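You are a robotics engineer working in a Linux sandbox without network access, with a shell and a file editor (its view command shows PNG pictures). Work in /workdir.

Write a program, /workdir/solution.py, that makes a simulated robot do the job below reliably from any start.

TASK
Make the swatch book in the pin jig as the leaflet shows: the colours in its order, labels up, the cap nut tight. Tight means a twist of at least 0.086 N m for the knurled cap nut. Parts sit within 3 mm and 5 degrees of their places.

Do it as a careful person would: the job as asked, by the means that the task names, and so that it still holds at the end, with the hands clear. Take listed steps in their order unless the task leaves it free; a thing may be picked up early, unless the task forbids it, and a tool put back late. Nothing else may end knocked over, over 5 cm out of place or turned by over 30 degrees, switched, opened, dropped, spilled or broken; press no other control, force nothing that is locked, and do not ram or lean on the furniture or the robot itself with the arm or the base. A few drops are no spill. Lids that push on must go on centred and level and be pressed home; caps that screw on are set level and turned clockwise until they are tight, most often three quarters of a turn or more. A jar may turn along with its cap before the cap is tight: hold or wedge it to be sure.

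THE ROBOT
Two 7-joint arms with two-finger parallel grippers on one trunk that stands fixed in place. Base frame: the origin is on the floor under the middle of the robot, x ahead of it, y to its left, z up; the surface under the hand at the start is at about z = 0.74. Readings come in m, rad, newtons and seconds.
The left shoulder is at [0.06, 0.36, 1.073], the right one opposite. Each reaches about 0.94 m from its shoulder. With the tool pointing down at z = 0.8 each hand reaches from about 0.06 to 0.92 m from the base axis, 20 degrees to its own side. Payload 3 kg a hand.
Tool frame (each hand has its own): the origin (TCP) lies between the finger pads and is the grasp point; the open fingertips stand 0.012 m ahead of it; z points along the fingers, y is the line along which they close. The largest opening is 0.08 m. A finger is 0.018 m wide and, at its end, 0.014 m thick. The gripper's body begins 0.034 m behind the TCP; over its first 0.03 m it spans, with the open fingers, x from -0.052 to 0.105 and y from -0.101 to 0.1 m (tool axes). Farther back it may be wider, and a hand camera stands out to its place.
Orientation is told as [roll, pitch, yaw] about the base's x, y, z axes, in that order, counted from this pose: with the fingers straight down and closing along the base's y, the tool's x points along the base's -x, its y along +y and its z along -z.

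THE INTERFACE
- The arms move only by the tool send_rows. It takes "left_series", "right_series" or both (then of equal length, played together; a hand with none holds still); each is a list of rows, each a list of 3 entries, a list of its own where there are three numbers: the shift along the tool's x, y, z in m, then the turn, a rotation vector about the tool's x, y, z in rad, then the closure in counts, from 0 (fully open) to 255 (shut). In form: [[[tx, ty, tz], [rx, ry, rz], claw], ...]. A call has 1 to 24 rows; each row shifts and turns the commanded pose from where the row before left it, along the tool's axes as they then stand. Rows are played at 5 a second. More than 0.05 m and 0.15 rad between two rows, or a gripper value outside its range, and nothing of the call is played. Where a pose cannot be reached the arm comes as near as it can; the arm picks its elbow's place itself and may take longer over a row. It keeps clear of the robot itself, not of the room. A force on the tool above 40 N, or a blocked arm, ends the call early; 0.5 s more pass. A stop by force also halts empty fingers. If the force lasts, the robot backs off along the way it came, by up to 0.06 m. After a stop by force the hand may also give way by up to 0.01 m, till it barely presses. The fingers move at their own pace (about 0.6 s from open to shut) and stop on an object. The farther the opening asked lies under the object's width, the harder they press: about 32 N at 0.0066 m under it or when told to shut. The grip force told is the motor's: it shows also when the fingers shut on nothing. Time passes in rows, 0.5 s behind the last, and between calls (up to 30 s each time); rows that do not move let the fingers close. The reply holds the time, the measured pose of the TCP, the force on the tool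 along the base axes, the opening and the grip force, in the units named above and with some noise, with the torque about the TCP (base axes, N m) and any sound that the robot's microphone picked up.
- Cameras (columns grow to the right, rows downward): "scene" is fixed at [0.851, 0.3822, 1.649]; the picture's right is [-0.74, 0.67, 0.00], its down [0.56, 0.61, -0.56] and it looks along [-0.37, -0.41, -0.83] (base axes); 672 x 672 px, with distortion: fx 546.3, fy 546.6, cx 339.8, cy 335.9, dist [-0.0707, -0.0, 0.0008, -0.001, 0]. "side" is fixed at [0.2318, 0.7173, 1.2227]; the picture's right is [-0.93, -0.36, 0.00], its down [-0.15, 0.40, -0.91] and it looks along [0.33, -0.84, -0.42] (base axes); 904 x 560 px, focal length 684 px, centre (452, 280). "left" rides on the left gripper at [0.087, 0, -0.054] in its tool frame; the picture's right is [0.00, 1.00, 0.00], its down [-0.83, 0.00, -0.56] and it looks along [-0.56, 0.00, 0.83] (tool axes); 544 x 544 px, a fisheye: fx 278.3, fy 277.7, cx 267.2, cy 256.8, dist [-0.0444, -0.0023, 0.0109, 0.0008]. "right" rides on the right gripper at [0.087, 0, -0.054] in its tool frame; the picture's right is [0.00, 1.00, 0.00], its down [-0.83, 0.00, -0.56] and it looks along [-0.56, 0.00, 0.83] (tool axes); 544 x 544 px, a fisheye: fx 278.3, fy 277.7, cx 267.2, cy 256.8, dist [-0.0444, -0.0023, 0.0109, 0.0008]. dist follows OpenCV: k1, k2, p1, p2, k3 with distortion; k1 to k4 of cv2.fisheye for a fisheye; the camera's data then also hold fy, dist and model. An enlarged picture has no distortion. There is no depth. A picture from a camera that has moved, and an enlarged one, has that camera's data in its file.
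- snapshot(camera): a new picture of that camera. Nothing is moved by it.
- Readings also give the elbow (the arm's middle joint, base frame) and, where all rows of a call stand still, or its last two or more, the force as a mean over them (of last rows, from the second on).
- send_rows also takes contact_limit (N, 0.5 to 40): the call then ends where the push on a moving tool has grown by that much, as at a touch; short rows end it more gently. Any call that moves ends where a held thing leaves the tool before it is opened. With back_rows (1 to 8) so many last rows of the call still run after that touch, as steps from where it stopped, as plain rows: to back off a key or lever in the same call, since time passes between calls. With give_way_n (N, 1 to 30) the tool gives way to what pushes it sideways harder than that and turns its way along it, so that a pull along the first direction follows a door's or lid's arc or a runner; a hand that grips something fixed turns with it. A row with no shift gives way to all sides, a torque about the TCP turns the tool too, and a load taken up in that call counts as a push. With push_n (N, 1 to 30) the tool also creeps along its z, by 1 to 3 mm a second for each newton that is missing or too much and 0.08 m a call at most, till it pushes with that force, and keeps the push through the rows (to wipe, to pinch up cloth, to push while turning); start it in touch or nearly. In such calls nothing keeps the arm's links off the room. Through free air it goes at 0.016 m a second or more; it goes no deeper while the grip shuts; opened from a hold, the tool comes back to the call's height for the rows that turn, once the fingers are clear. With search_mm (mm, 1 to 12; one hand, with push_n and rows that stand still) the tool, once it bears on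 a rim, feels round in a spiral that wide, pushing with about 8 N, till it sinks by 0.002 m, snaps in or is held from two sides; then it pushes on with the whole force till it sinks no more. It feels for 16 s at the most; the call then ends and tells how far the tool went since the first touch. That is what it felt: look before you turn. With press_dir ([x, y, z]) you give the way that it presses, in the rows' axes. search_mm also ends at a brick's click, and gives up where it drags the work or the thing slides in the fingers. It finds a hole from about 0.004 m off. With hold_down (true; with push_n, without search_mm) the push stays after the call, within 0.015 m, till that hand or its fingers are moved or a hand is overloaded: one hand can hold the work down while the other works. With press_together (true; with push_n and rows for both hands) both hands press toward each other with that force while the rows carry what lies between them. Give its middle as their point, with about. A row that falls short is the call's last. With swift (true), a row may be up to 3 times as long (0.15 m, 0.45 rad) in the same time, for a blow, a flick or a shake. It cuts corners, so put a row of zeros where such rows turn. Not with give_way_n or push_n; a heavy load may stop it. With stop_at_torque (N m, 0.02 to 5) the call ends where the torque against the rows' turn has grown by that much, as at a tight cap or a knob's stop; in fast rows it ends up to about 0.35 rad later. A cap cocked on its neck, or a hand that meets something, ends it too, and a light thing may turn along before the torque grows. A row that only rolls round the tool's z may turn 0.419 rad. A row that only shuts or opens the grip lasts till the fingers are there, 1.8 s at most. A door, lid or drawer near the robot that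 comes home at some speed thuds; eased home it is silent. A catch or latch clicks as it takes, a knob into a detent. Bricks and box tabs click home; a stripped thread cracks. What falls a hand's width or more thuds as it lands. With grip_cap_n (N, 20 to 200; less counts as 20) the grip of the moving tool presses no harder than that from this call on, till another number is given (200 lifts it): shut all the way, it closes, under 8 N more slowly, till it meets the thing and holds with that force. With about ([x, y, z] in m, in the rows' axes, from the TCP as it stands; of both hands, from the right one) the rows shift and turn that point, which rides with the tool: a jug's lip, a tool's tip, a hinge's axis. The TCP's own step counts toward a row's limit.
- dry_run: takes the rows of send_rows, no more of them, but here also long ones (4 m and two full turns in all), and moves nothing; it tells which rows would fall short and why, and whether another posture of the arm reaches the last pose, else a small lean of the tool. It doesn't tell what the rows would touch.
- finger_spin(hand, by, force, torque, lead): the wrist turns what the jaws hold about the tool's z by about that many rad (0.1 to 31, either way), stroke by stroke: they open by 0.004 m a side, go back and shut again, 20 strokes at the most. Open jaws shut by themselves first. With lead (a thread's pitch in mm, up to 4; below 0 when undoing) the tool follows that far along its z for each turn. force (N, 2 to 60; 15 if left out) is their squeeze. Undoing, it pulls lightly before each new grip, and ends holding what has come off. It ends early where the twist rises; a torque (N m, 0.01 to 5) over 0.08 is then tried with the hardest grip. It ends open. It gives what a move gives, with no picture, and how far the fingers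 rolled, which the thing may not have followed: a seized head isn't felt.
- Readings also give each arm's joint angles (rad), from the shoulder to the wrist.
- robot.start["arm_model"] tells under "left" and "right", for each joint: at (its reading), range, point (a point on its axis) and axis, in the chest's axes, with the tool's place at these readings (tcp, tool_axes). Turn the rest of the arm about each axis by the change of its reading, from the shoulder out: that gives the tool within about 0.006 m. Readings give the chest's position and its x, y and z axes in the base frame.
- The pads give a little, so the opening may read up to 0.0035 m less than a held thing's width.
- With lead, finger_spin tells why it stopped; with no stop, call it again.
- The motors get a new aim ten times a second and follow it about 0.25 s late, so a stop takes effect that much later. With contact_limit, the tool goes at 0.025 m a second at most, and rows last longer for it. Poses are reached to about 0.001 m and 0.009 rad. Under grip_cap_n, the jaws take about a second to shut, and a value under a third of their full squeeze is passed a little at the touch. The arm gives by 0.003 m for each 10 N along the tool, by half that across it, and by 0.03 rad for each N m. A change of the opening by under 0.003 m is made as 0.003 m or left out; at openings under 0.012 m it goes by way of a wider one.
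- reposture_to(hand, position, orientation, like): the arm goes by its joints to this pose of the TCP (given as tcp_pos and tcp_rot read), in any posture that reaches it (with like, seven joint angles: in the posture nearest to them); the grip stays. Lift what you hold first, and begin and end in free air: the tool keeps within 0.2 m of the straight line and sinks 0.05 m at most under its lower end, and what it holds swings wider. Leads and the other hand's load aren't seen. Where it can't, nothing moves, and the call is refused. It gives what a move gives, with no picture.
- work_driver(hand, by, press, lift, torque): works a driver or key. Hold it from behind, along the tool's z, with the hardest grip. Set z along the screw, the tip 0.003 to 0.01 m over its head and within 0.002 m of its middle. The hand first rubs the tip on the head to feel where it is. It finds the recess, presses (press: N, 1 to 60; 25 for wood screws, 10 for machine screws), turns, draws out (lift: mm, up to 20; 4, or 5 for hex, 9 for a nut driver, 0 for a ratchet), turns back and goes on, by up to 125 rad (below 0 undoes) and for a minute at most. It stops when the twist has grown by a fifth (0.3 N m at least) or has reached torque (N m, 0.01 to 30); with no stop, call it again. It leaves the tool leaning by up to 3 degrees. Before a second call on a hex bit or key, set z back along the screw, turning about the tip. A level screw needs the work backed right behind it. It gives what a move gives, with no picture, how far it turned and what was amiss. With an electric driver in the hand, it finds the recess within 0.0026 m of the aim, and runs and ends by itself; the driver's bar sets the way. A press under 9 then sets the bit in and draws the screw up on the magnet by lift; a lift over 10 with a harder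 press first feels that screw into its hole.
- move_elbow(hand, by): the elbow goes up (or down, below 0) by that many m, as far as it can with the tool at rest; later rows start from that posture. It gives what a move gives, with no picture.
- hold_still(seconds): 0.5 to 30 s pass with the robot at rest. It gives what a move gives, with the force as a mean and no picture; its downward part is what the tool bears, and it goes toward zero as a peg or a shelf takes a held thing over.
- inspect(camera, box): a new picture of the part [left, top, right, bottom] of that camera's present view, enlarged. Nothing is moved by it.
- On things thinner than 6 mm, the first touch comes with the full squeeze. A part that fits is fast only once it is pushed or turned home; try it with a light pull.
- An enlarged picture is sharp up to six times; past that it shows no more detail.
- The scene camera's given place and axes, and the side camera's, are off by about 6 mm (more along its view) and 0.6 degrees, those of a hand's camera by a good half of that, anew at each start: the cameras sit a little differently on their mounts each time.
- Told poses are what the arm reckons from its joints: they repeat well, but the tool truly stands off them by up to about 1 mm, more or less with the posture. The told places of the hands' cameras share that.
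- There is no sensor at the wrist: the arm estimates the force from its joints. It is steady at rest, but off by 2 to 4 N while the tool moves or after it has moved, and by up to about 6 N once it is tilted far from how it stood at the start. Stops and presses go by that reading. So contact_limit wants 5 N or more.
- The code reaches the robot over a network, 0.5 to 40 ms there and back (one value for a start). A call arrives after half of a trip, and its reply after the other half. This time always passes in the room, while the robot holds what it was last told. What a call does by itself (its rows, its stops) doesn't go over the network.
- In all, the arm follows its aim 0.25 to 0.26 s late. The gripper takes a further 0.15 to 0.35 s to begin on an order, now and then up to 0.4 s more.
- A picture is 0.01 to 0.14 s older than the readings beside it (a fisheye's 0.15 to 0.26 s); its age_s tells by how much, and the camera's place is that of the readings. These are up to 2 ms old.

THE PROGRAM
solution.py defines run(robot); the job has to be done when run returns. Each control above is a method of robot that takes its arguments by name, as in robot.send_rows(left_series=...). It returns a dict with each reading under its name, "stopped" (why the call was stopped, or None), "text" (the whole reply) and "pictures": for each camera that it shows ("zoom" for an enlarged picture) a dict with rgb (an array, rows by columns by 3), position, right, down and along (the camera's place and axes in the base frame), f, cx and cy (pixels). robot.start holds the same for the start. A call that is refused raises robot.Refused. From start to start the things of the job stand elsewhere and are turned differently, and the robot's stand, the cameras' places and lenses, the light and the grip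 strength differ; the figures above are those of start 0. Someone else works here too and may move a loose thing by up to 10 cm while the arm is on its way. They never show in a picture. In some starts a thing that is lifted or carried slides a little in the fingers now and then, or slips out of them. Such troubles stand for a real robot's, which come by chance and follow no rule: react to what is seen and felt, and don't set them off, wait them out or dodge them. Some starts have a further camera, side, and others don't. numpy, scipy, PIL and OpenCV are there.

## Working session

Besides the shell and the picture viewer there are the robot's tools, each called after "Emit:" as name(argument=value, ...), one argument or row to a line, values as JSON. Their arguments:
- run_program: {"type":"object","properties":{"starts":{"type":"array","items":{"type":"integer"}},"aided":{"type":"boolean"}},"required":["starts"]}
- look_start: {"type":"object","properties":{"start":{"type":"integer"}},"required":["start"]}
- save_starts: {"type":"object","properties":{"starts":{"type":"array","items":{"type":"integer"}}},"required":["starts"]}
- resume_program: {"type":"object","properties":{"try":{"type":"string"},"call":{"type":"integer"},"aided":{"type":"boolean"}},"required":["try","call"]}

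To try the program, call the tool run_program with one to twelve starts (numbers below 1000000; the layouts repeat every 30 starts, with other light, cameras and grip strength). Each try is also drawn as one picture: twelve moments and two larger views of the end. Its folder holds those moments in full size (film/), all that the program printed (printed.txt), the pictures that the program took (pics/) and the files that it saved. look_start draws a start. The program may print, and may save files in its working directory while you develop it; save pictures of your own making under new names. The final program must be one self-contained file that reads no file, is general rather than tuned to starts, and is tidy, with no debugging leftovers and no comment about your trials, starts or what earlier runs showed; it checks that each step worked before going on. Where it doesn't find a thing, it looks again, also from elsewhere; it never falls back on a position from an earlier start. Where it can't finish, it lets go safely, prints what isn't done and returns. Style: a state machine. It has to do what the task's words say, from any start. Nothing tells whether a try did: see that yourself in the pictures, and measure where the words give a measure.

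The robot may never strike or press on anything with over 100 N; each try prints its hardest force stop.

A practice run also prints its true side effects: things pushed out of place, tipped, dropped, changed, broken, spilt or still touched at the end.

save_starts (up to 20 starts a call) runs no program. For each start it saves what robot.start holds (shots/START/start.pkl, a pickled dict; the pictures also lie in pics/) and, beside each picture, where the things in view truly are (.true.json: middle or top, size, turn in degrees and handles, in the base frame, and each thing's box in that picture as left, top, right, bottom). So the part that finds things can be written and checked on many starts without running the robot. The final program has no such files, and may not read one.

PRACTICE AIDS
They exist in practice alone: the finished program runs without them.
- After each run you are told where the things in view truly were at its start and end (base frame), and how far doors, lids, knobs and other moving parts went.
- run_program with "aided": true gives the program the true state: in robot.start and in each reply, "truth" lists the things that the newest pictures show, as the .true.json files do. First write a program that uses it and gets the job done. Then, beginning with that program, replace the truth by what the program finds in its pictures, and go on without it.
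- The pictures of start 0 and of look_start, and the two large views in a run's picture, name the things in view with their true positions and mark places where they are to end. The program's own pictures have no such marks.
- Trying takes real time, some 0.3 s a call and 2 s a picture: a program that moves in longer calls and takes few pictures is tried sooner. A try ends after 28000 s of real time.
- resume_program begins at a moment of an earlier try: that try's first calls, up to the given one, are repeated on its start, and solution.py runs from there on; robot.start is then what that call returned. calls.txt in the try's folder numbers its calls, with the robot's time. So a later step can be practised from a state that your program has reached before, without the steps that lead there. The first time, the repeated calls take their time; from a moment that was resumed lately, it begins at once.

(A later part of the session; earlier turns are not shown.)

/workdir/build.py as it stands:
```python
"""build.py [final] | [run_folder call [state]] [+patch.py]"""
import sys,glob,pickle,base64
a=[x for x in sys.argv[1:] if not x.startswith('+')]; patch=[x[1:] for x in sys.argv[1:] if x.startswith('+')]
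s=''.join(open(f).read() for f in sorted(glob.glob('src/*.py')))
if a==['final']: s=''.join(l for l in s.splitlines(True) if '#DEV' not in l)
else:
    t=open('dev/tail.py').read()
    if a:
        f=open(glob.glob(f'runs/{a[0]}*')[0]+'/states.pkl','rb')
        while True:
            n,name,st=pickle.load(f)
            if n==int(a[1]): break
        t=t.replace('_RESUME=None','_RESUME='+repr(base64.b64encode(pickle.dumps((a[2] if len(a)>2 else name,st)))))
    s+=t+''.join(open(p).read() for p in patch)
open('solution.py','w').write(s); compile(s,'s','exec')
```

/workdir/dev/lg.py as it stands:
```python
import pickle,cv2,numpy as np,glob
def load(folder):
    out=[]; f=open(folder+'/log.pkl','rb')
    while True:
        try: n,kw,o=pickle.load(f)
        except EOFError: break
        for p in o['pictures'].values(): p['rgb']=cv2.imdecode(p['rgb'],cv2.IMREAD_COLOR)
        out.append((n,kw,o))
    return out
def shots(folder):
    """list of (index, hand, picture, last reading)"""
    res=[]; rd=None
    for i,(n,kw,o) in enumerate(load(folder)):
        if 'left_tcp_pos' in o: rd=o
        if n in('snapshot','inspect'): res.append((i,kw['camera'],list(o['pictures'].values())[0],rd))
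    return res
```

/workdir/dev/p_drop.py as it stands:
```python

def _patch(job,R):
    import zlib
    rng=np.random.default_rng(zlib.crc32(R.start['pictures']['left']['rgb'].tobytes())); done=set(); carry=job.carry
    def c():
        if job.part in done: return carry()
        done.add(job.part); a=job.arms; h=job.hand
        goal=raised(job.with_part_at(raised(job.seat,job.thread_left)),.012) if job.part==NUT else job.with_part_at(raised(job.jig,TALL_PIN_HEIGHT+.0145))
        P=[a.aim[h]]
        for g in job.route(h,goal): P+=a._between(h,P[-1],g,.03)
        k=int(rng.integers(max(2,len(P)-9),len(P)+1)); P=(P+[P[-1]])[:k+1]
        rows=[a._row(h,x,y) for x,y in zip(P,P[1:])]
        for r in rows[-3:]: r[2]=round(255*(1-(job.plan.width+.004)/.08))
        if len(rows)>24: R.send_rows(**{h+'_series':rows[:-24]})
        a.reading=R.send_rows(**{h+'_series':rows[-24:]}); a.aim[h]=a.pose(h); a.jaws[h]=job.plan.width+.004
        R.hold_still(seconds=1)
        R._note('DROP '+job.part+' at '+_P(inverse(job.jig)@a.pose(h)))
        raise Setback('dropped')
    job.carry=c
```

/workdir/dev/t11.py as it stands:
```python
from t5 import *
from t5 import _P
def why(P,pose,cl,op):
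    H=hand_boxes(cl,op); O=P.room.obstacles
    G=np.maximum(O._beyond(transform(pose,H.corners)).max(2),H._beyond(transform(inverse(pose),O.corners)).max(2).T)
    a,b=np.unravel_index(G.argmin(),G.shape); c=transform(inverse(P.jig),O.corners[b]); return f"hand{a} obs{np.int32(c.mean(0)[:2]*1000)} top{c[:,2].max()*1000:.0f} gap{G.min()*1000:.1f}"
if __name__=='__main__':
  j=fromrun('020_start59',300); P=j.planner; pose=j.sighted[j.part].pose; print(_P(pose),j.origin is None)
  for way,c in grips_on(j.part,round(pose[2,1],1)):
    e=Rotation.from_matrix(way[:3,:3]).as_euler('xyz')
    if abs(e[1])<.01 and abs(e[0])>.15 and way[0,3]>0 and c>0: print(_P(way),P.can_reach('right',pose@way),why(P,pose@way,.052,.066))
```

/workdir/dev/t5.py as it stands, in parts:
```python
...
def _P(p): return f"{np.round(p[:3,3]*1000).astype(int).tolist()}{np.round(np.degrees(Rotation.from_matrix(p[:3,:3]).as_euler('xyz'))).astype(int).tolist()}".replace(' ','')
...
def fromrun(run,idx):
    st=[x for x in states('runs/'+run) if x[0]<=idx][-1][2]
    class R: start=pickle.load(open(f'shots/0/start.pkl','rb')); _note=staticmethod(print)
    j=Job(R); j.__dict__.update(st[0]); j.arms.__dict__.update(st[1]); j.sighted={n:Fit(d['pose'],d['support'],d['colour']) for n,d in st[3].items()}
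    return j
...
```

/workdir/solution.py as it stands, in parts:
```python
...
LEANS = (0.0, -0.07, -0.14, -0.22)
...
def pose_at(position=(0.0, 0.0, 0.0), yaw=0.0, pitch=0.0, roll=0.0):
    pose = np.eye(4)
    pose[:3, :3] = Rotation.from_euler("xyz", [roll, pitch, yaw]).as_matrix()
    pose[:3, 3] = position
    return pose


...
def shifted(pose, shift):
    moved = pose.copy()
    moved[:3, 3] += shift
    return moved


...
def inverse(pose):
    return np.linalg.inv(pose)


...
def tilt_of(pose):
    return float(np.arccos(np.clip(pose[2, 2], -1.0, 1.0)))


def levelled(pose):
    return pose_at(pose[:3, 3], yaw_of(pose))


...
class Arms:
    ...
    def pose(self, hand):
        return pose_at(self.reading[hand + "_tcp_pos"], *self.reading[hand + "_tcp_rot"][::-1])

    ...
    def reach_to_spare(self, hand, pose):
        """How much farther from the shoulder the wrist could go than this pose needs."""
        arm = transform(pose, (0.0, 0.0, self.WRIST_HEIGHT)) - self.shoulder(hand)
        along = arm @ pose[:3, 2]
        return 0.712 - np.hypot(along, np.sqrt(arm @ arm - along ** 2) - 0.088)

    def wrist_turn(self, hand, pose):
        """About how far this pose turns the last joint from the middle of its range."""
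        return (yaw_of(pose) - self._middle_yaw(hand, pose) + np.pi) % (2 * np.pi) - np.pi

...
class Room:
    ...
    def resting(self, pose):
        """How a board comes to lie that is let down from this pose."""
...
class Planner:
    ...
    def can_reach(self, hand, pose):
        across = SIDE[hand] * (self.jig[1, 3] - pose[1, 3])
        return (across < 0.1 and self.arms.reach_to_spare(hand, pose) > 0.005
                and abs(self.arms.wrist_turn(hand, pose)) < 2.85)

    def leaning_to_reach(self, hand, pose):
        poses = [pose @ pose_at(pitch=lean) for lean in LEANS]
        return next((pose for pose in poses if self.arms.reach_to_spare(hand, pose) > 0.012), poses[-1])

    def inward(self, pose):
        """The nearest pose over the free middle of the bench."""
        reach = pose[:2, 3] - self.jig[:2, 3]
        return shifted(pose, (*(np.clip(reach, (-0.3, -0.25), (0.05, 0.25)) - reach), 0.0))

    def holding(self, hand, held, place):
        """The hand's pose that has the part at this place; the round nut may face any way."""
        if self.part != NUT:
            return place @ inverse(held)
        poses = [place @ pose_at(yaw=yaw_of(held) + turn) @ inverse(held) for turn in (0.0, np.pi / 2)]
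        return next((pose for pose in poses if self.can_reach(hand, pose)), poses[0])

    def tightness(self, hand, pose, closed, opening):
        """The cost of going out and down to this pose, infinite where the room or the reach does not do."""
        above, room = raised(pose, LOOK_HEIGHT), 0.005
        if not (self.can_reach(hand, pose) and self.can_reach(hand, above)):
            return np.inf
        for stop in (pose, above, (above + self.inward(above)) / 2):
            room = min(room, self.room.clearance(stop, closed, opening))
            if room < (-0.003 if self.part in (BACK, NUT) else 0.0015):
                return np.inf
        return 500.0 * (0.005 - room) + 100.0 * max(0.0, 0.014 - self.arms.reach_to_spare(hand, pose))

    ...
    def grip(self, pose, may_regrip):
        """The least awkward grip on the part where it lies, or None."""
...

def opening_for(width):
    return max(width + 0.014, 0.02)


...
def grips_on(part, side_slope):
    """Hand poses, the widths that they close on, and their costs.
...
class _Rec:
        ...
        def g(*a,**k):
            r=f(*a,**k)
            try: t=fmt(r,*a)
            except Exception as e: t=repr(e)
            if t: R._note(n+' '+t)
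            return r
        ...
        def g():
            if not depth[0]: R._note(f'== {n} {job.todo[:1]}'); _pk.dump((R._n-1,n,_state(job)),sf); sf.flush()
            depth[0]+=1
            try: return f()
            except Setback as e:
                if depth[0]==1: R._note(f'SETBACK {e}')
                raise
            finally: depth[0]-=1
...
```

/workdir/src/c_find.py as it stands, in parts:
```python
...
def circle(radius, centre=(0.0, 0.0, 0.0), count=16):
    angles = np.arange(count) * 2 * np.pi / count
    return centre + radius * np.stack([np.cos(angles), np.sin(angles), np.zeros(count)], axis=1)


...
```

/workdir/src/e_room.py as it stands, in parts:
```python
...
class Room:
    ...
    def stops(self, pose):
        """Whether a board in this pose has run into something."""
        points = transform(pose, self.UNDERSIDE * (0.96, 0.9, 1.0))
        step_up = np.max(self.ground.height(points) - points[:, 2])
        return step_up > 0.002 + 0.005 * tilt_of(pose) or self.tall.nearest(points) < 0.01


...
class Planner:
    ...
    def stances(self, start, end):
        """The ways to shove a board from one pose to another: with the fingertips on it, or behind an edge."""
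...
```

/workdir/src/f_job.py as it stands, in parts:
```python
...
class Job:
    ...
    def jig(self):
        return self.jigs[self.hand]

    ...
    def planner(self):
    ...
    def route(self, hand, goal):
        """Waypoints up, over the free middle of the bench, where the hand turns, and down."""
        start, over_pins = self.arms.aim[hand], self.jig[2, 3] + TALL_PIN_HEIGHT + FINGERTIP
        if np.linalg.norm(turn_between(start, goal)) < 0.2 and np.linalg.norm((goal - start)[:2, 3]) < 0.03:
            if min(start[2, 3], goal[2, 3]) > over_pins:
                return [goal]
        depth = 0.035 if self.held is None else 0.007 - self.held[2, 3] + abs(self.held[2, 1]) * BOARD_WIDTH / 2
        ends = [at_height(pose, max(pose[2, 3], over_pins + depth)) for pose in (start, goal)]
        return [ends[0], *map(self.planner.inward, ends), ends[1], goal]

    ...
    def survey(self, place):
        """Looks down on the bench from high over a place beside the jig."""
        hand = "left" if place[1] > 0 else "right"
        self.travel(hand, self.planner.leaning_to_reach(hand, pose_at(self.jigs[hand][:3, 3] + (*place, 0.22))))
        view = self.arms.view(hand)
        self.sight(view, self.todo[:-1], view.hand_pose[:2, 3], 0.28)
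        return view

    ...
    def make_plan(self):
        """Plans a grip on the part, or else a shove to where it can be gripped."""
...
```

```bash
cd /workdir && python - <<'E'
import sys,re; sys.path.insert(0,'dev'); from ed import sub
sub('e','    def leaning_to_reach(self','','    def holding(self')
sub('e','self.inward(above)','inward(above, self.jig)')
sub('e','def opening_for(','''def inward(pose, jig):
    """The nearest pose over the free middle of the bench."""
    reach = pose[:2, 3] - jig[:2, 3]
    return shifted(pose, (*(np.clip(reach, (-0.3, -0.25), (0.05, 0.25)) - reach), 0.0))


def opening_for(''')
sub('d','    def wrist_turn(','''    def leaning_to_reach(self, hand, pose):
        poses = [pose @ pose_at(pitch=lean) for lean in LEANS]
        return next((pose for pose in poses if self.reach_to_spare(hand, pose) > 0.012), poses[-1])

    def wrist_turn(''')
sub('f','*map(self.planner.inward, ends)','*(inward(end, self.jig) for end in ends)')
s=open('src/f_job.py').read().replace('self.planner.leaning_to_reach','self.arms.leaning_to_reach'); open('src/f_job.py','w').write(s)
E
cat > dev/smoke.py <<'E'
"""replays a run's replies to solution.py until the calls diverge"""
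import sys,os,runpy; sys.path[:0]=['/workdir/dev']
from lg import load
L=load('/workdir/runs/'+sys.argv[1]); os.makedirs('/tmp/sm',exist_ok=True); os.chdir('/tmp/sm')
class Stop(BaseException): pass
class R:
    start=L[0][2]; i=0; miss=0
    class Refused(Exception): pass
    def __getattr__(s,n):
        def f(**k):
            R.i+=1
            if R.i>=min(len(L),int(sys.argv[2])) or L[R.i][0]!=n: raise Stop(f'{R.i} {n}')
            return L[R.i][2]
        return f
try: runpy.run_path('/workdir/solution.py')['run'](R())
except Stop as e: print('replayed to',e)
E
python build.py +dev/p_drop.py; python dev/smoke.py 022_start72 130
cat > dev/t12.py <<'E'
from t11 import *
from t5 import _P
j=fromrun('022_start60',112); P=j.planner; pose=j.sighted[j.part].pose
for d in ((-.04,0),(.07,0),(0,.04)):
  pl=P.room.resting(shifted(pose,levelled(pose)[:3,:2]@d)); g=P.grip(pl,True); print(_P(inverse(j.jig)@pl),g and g.cost)
  for way,w,c in grips_on(j.part,round(pl[2,1],1)):
    h=pl@way
    if tilt_of(h)<.06 and round(way[0,3]*1000) in(-48,-38,19,48) and way[2,3]>.001 and not .004<way[2,3]<.006: print('  ',_P(way),P.can_reach('left',h),why(P,h,.052,.066))
E
python dev/t12.py
```

```text
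back cover: dropped
grey: dropped
brown: dropped
brown: the right hand did not get to where it was sent
replayed to 118 send_rows
[-61,65,1][-16,0,-6] None
[48,53,1][-15,0,-6] 3.9649909152701888
[-17,100,-6][0,0,-6] None
   [-48,0,7][0,0,0] True hand6 obs[-111  147] top9 gap-19.7
   [-38,0,7][0,0,0] True hand6 obs[-111  147] top9 gap-12.6
   [19,0,7][0,0,0] True hand6 obs[ 45 157] top9 gap-16.6
   [48,0,7][0,0,0] True hand6 obs[ 45 157] top9 gap-12.2
```

Emit:
run_program(
  starts=[60,68,72,70],
  aided=true,
)

```text
start 60: the program ran to its end; ended at 1311 s after 625 calls; force stops 0; side effects: none; picture: runs/026_start60/film.png
truly, at the start (base frame, m): back cover middle [0.51, -0.211, 0.775], turned 39.0 degrees; sample board middle [0.514, 0.159, 0.755], turned -87.0 degrees; sample board middle [0.54, -0.417, 0.755], turned -87.0 degrees; sample board middle [0.696, -0.409, 0.755], turned -89.0 degrees; sample board middle [0.67, 0.167, 0.755], turned -86.0 degrees; sample board middle [0.532, -0.253, 0.755], turned -88.0 degrees; sample board middle [0.518, 0.077, 0.755], turned -88.0 degrees; sample board middle [0.692, -0.328, 0.755], turned -86.0 degrees; sample board middle [0.674, 0.085, 0.755], turned -88.0 degrees; sample board middle [0.51, 0.241, 0.755], turned -87.0 degrees; sample board middle [0.536, -0.335, 0.755], turned -87.0 degrees; sample board middle [0.665, 0.249, 0.755], turned -88.0 degrees; title cover middle [0.688, -0.246, 0.755], turned -87.0 degrees; knurled cap nut middle [0.44, -0.324, 0.746], turned 71.0 degrees; stitcher flywheel middle [0.59, -0.588, 1.195], turned to -0.0 degrees (shut 0.0, open 360.0); stitcher driver middle [0.484, -0.686, 1.034], slid to -0.0 (shut 0.0, open 0.028)
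truly, at the end (base frame, m): back cover middle [0.628, -0.07, 0.777], turned -90.0 degrees; sample board middle [0.628, -0.07, 0.762], turned -90.0 degrees; sample board middle [0.627, -0.071, 0.764], turned -90.0 degrees; sample board middle [0.628, -0.071, 0.767], turned -90.0 degrees; sample board middle [0.628, -0.071, 0.769], turned -90.0 degrees; sample board middle [0.628, -0.071, 0.772], turned -90.0 degrees; sample board middle [0.627, -0.07, 0.774], turned -90.0 degrees; sample board middle [0.628, -0.07, 0.776], turned -90.0 degrees; sample board middle [0.627, -0.07, 0.779], turned -90.0 degrees; sample board middle [0.628, -0.07, 0.781], turned -90.0 degrees; sample board middle [0.627, -0.071, 0.784], turned -90.0 degrees; sample board middle [0.628, -0.07, 0.786], turned -90.0 degrees; title cover middle [0.627, -0.071, 0.789], turned -90.0 degrees; knurled cap nut middle [0.676, -0.07, 0.796], turned 88.0 degrees; punched section middle [0.495, 0.38, 0.829], turned -90.0 degrees; back board middle [0.557, 0.38, 0.829], turned -90.0 degrees
truly, parts that move: stitcher flywheel turns from 0 (shut) to 360 (open) degrees: -0 at the start, -0 to -0 on the way, -0 at the end; stitcher driver slides from 0 (shut) to 28 (open) mm: -0 at the start, -0 to -0 on the way, -0 at the end
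back cover: dropped
grey: dropped
brown: dropped
pink: dropped
purple: dropped
blue: dropped
teal: dropped
green: dropped
yellow: dropped
orange: dropped
red: dropped
white: dropped
title cover: dropped
cap nut: dropped
The swatch book is done.

start 68: the program crashed; ended at 186 s after 111 calls; force stops 0; side effects: none; picture: runs/026_start68/film.png
truly, at the start (base frame, m): back cover middle [0.514, 0.214, 0.776], turned -94.0 degrees; sample board middle [0.449, 0.169, 0.755], turned -87.0 degrees; sample board middle [0.451, -0.356, 0.755], turned -93.0 degrees; sample board middle [0.607, -0.367, 0.755], turned -95.0 degrees; sample board middle [0.605, 0.177, 0.755], turned -86.0 degrees; sample board middle [0.463, -0.192, 0.755], turned -94.0 degrees; sample board middle [0.453, 0.087, 0.755], turned -88.0 degrees; sample board middle [0.613, -0.286, 0.755], turned -93.0 degrees; sample board middle [0.609, 0.095, 0.755], turned -88.0 degrees; sample board middle [0.445, 0.251, 0.755], turned -87.0 degrees; sample board middle [0.457, -0.274, 0.755], turned -94.0 degrees; sample board middle [0.6, 0.259, 0.755], turned -88.0 degrees; title cover middle [0.619, -0.204, 0.755], turned -94.0 degrees; knurled cap nut middle [0.458, -0.449, 0.746], turned 109.0 degrees; punched section middle [0.569, 0.38, 0.829], turned -90.0 degrees; punched section middle [0.631, 0.38, 0.829], turned -90.0 degrees
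truly, at the end (base frame, m): back cover middle [0.578, -0.07, 0.778], turned -90.0 degrees; sample board middle [0.578, -0.07, 0.762], turned -90.0 degrees; sample board middle [0.536, -0.143, 0.75], turned -90.0 degrees; sample board middle [0.607, -0.367, 0.755], turned -95.0 degrees; sample board middle [0.605, 0.176, 0.755], turned -86.0 degrees; sample board middle [0.463, -0.192, 0.755], turned -94.0 degrees; sample board middle [0.454, 0.086, 0.755], turned -88.0 degrees; sample board middle [0.613, -0.286, 0.755], turned -93.0 degrees; sample board middle [0.609, 0.095, 0.755], turned -88.0 degrees; sample board middle [0.445, 0.25, 0.755], turned -86.0 degrees; sample board middle [0.457, -0.274, 0.755], turned -94.0 degrees; sample board middle [0.6, 0.258, 0.755], turned -88.0 degrees; title cover middle [0.619, -0.204, 0.755], turned -94.0 degrees; knurled cap nut middle [0.458, -0.449, 0.746], turned 109.0 degrees; punched section middle [0.445, 0.38, 0.829], turned -90.0 degrees; back board middle [0.507, 0.38, 0.829], turned -90.0 degrees
back cover: dropped
grey: dropped
brown: dropped
Traceback (most recent call last):
  File "solution.py", line 1526, in run
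    job.run()
    ~~~~~~~^^
  File "solution.py", line 1013, in run
    state = state()
  File "solution.py", line 1515, in g
    try: return f()
                ~^^
  File "solution.py", line 1248, in approach
    self.travel(hand, self.planner.inward(pose_at((*before[:2, 3], self.jig[2, 3] + 0.1))))
                      ^^^^^^^^^^^^^^^^^^^
AttributeError: 'Planner' object has no attribute 'inward'

start 72: the program crashed; ended at 256 s after 138 calls; force stops 0; side effects: none; picture: runs/026_start72/film.png
truly, at the start (base frame, m): back cover middle [0.418, 0.112, 0.776], turned -1.0 degrees; sample board middle [0.402, 0.111, 0.755], turned -89.0 degrees; sample board middle [0.404, -0.419, 0.755], turned -89.0 degrees; sample board middle [0.56, -0.418, 0.755], turned -91.0 degrees; sample board middle [0.558, 0.115, 0.755], turned -88.0 degrees; sample board middle [0.403, -0.255, 0.755], turned -90.0 degrees; sample board middle [0.404, 0.029, 0.755], turned -89.0 degrees; sample board middle [0.559, -0.336, 0.755], turned -88.0 degrees; sample board middle [0.56, 0.033, 0.755], turned -90.0 degrees; sample board middle [0.4, 0.193, 0.755], turned -88.0 degrees; sample board middle [0.403, -0.337, 0.755], turned -89.0 degrees; sample board middle [0.556, 0.197, 0.755], turned -90.0 degrees; title cover middle [0.559, -0.254, 0.755], turned -90.0 degrees; knurled cap nut middle [0.639, -0.476, 0.746], turned 46.0 degrees; punched section middle [0.581, 0.33, 0.829], turned -90.0 degrees; punched section middle [0.519, 0.33, 0.829], turned -90.0 degrees
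truly, at the end (base frame, m): back cover middle [0.529, -0.12, 0.778], turned -90.0 degrees; sample board middle [0.528, -0.12, 0.762], turned -90.0 degrees; sample board middle [0.54, -0.196, 0.741], turned -92.0 degrees; sample board middle [0.569, -0.426, 0.755], turned -95.0 degrees; sample board middle [0.558, 0.114, 0.755], turned -88.0 degrees; sample board middle [0.423, -0.254, 0.755], turned -94.0 degrees; sample board middle [0.404, 0.028, 0.755], turned -90.0 degrees; sample board middle [0.574, -0.344, 0.755], turned -92.0 degrees; sample board middle [0.56, 0.032, 0.755], turned -89.0 degrees; sample board middle [0.401, 0.192, 0.755], turned -88.0 degrees; sample board middle [0.418, -0.335, 0.755], turned -93.0 degrees; sample board middle [0.556, 0.196, 0.755], turned -90.0 degrees; title cover middle [0.579, -0.263, 0.755], turned -93.0 degrees; knurled cap nut middle [0.639, -0.476, 0.746], turned 46.0 degrees; leaflet middle [0.786, -0.163, 0.873], turned -95.0 degrees; drying rack middle [0.496, -0.34, 0.747], turned -93.0 degrees
back cover: dropped
grey: dropped
grey: it slipped out of the fingers
brown: dropped
Traceback (most recent call last):
  File "solution.py", line 1526, in run
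    job.run()
    ~~~~~~~^^
  File "solution.py", line 1013, in run
    state = state()
  File "solution.py", line 1515, in g
    try: return f()
                ~^^
  File "solution.py", line 1248, in approach
    self.travel(hand, self.planner.inward(pose_at((*before[:2, 3], self.jig[2, 3] + 0.1))))
                      ^^^^^^^^^^^^^^^^^^^
AttributeError: 'Planner' object has no attribute 'inward'

start 70: the program crashed; ended at 225 s after 127 calls; force stops 0; side effects: none; picture: runs/026_start70/film.png
truly, at the start (base frame, m): back cover middle [0.632, 0.016, 0.776], turned 27.0 degrees; sample board middle [0.476, 0.142, 0.755], turned -96.0 degrees; sample board middle [0.458, -0.337, 0.755], turned -95.0 degrees; sample board middle [0.614, -0.352, 0.755], turned -97.0 degrees; sample board middle [0.631, 0.127, 0.755], turned -95.0 degrees; sample board middle [0.475, -0.174, 0.755], turned -96.0 degrees; sample board middle [0.468, 0.06, 0.755], turned -96.0 degrees; sample board middle [0.622, -0.271, 0.755], turned -95.0 degrees; sample board middle [0.623, 0.045, 0.755], turned -97.0 degrees; sample board middle [0.483, 0.224, 0.755], turned -95.0 degrees; sample board middle [0.467, -0.255, 0.755], turned -95.0 degrees; sample board middle [0.639, 0.209, 0.755], turned -97.0 degrees; title cover middle [0.63, -0.189, 0.755], turned -96.0 degrees; knurled cap nut middle [0.519, -0.437, 0.746], turned 118.0 degrees; back board middle [0.507, 0.38, 0.829], turned -90.0 degrees; punched section middle [0.569, 0.38, 0.829], turned -90.0 degrees
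truly, at the end (base frame, m): back cover middle [0.579, -0.071, 0.778], turned -90.0 degrees; sample board middle [0.578, -0.07, 0.762], turned -90.0 degrees; sample board middle [0.526, -0.182, 0.758], turned -92.0 degrees; sample board middle [0.614, -0.352, 0.755], turned -97.0 degrees; sample board middle [0.631, 0.126, 0.755], turned -95.0 degrees; sample board middle [0.475, -0.174, 0.755], turned -96.0 degrees; sample board middle [0.468, 0.057, 0.755], turned -97.0 degrees; sample board middle [0.622, -0.271, 0.755], turned -95.0 degrees; sample board middle [0.624, 0.045, 0.755], turned -97.0 degrees; sample board middle [0.483, 0.223, 0.755], turned -95.0 degrees; sample board middle [0.467, -0.255, 0.755], turned -95.0 degrees; sample board middle [0.639, 0.208, 0.755], turned -97.0 degrees; title cover middle [0.63, -0.189, 0.755], turned -96.0 degrees; knurled cap nut middle [0.519, -0.437, 0.746], turned 118.0 degrees; punched section middle [0.445, 0.38, 0.829], turned -90.0 degrees; back board middle [0.507, 0.38, 0.829], turned -90.0 degrees
truly, parts that move: stitcher flywheel turns from 0 (shut) to 360 (open) degrees: -0 at the start, -0 to -0 on the way, -0 at the end
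back cover: dropped
grey: dropped
brown: dropped
Traceback (most recent call last):
  File "solution.py", line 1526, in run
    job.run()
    ~~~~~~~^^
  File "solution.py", line 1013, in run
    state = state()
  File "solution.py", line 1515, in g
    try: return f()
                ~^^
  File "solution.py", line 1248, in approach
    self.travel(hand, self.planner.inward(pose_at((*before[:2, 3], self.jig[2, 3] + 0.1))))
                      ^^^^^^^^^^^^^^^^^^^
AttributeError: 'Planner' object has no attribute 'inward'
```

```bash
cd /workdir && python dev/dr.py 026 | cut -c1-420
```

```text
026_start60 easy: ['bac', 'blu', 'yel', 'whi', 'tit', 'cap']
   grey 78:shove [-20,62,-1][-12,0,-3] r[-88,-2,9][0,-12,90]>72,-3 | 88:shove [-12,67,-1][-10,0,-3] r[-88,-2,9][0,-10,90]>72,-3 | 95:pick [57,69,-2][-9,0,0] l[53,0,4][6,0,0] | put_d | 105:pick [-114,229,8][0,0,3] l[19,0,5][0,0,0] | check
   brown 136:pick [-69,-193,12][0,0,3] r[53,0,5][0,0,0] | put_d | 146:pick [-91,-346,8][0,0,4] r[19,0,5][0,0,0] | check
   pink 176:pick [23,-198,12][1,0,2] r[-38,0,5][0,12,0] | put_d | 186:pick [66,-339,8][0,0,1] r[19,0,5][0,0,0] | check
   purple 223:shove [9,64,-1][-10,0,0] l[-88,-2,9][0,10,-90]>48,0 | 229:pick [55,68,-2][-9,0,0] l[38,0,4][6,0,0] | put_d | 240:pick [42,234,8][0,0,4] l[19,0,5][0,0,0] | check
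   teal 301:pick [-58,78,-6][0,0,1] l[-38,0,7][0,0,0] | put_d | 311:pick [-111,145,8][0,0,2] l[19,0,5][0,0,0] | check
   green 343:pick [23,-186,10][0,0,4] r[-38,0,5][0,0,0] | put_d | 353:pick [-98,-182,8][0,0,2] r[19,0,5][0,0,0] | check
   orange 425:pick [-54,118,8][0,0,1] l[38,0,5][0,0,0] | put_d | 435:pick [47,154,8][0,0,2] l[10,0,5][0,0,0] | check
   red 469:shove [-29,-80,-6][0,0,1] r[88,0,9][0,0,90]>-32,-1 | 475:pick [-59,-80,-6][0,0,3] r[-38,0,7][0,0,0] | put_d | 485:pick [-97,-182,8][0,0,2] r[19,0,5][0,0,0] | check
026_start68 easy: ['bac', 'bro']
   grey 72:pick [-99,185,10][-4,0,2] l[53,0,5][0,0,0] | put_d | 82:pick [-126,239,8][0,0,4] l[19,0,5][0,0,0] | check
026_start70 easy: ['bac', 'bro']
   grey 82:shove [-94,196,8][0,0,-6] l[0,0,15][0,0,-90]>20,-25 | 89:pick [-80,178,9][0,0,-6] l[53,0,5][0,0,0] | put_d | 100:pick [-103,211,8][0,0,-6] l[19,0,5][0,0,0] | check
026_start72 easy: ['bac', 'bro']
   grey 72:pick [-79,145,11][0,-1,1] l[38,0,5][0,0,0] | put_d | 77:SB it slipped out of th | 83:pick [-75,144,11][0,-1,1] l[28,0,5][0,0,0] | put_d | 93:pick [-125,230,8][0,0,2] l[19,0,5][0,0,0] | ...
```

```bash
cd /workdir && python - <<'E'
import sys,re; sys.path.insert(0,'dev'); from ed import sub
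sub('f','self.planner.inward(pose_at((*before[:2, 3], self.jig[2, 3] + 0.1)))','inward(pose_at((*before[:2, 3], self.jig[2, 3] + 0.1)), self.jig)')
E
cat > dev/lint.py <<'E'
"""undefined names/attributes and unused definitions in src"""
import ast,glob,builtins,re,collections
s=''.join(l for f in sorted(glob.glob('/workdir/src/*.py')) for l in open(f) if '#DEV' not in l); T=ast.parse(s)
C={}
for c in T.body:
    if isinstance(c,ast.ClassDef):
        C[c.name]={n.name for n in c.body if isinstance(n,ast.FunctionDef)}|{n.attr for n in ast.walk(c) if isinstance(n,ast.Attribute) and isinstance(n.ctx,ast.Store)}|{x.id for n in c.body if isinstance(n,(ast.Assign,ast.AnnAssign)) for x in ast.walk(n) if isinstance(x,ast.Name)}
K=dict(planner='Planner',arms='Arms',room='Room',plan='Plan',view='View',fit='Fit')
for c in T.body:
    for n in ast.walk(c):
        if isinstance(n,ast.Attribute):
            b=getattr(n.value,'id',None) or getattr(n.value,'attr',None); k=c.name if b=='self' else K.get(b)
            if k and n.attr not in C[k]: print('no attr',b,n.attr,n.lineno)
G={x.id for n in T.body if isinstance(n,ast.Assign) for t in n.targets for x in ast.walk(t) if isinstance(x,ast.Name)}|{n.name for n in T.body if hasattr(n,'name')}|{a.asname or a.name for n in T.body if isinstance(n,(ast.Import,ast.ImportFrom)) for a in n.names}
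for f in [n for c in T.body for n in (c.body if isinstance(c,ast.ClassDef) else [c]) if isinstance(n,ast.FunctionDef)]:
    L={n.id for n in ast.walk(f) if isinstance(n,ast.Name) and isinstance(n.ctx,ast.Store)}|{n.arg for n in ast.walk(f) if isinstance(n,ast.arg)}|{n.name for n in ast.walk(f) if isinstance(n,(ast.FunctionDef,ast.ExceptHandler))}
    U={n.id for n in ast.walk(f) if isinstance(n,ast.Name) and isinstance(n.ctx,ast.Load)}
    for u in U-L-G-set(dir(builtins)): print('undefined',f.name,u)
    for u in L-U-{f.name,'_','self',None}: print('unused local',f.name,u)
N=collections.Counter(re.findall(r'\w+',s))
print('unused',[g for g in G|set().union(*C.values()) if N[g]<2],'long',[i+1 for i,l in enumerate(s.split('\n')) if len(l)>120])
E
python dev/lint.py; cat > dev/t12.py <<'E'
from t11 import *
from t5 import _P
for a in sys.argv[1:]:
  run,i=a.split(':'); j=fromrun(run.replace('_','_start'),int(i)); j.make_plan(); P=j.planner; pose=j.sighted[j.part].pose
  for step in circle(0.008, count=8) @ levelled(pose)[:3, :3].T:
    pl=P.room.resting(pose); s=''
    for k in range(16):
        pl=shifted(pl,step)
        if P.room.stops(pl): s+='|'; break
        pl=P.room.resting(pl); g=P.grip(pl,True); s+='.' if not g else 'G' if any(P.stances(pose,pl)) else 'g'
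    print('  ',np.int32(np.round(step[:2]*1000)),s,end='')
  print()
E
python dev/t12.py 026_68:111 026_70:127 026_72:138; grep -A12 "== shove" runs/026_start72/trace.txt | grep contact | cut -c1-130 | tail -2; grep "# plan" runs/026_start72/trace.txt | tail -3 | cut -c1-160
```

```text
unused ['str', 'bool'] long []
plan [-41,-74,2][-18,0,0] NONE
   [8 0] .............G|   [6 6] |   [0 8] |   [-6  6] |   [-8  0] ................   [-6 -6] .|   [ 0 -8] |   [ 6 -6] .|
plan [-32,-120,-6][-8,13,-8] NONE
   [ 8 -1] |   [6 5] |   [1 8] |   [-5  6] |   [-8  1] |   [-6 -5] |   [-1 -8] |   [ 5 -6] |
plan [11,-76,-6][0,0,-2] NONE
   [8 0] |   [6 5] |   [0 8] |   [-5  6] |   [-8  0] ................   [-6 -5] |   [ 0 -8] |   [ 5 -6] |
131 send l {'contact_limit': 7} t=239.0 p=[493.1,-193.1,770.0] r=[0.0,-0.002,-1.564] w=0.0161 g=0.1 F=[-0.7,-0.2,1.3] q=[0.7,0.9,0
  # plan [-35.5, -73.6, 6.2] rpy[-5.3, -0.1, 0.3] left [0.0, -1.1, 14.9] rpy[-0.1, 5.3, -90.0] 4.4 [ 0.104  0.    -0.   ]
  # plan [68.5, -73.1, 1.3] rpy[-15.7, -0.0, 0.2] right [38.0, -0.4, 1.8] rpy[11.5, 0.0, 0.0] 3.5 None
  # plan [11.4, -75.9, -5.6] rpy[0.0, 0.0, -1.7] NONE
```

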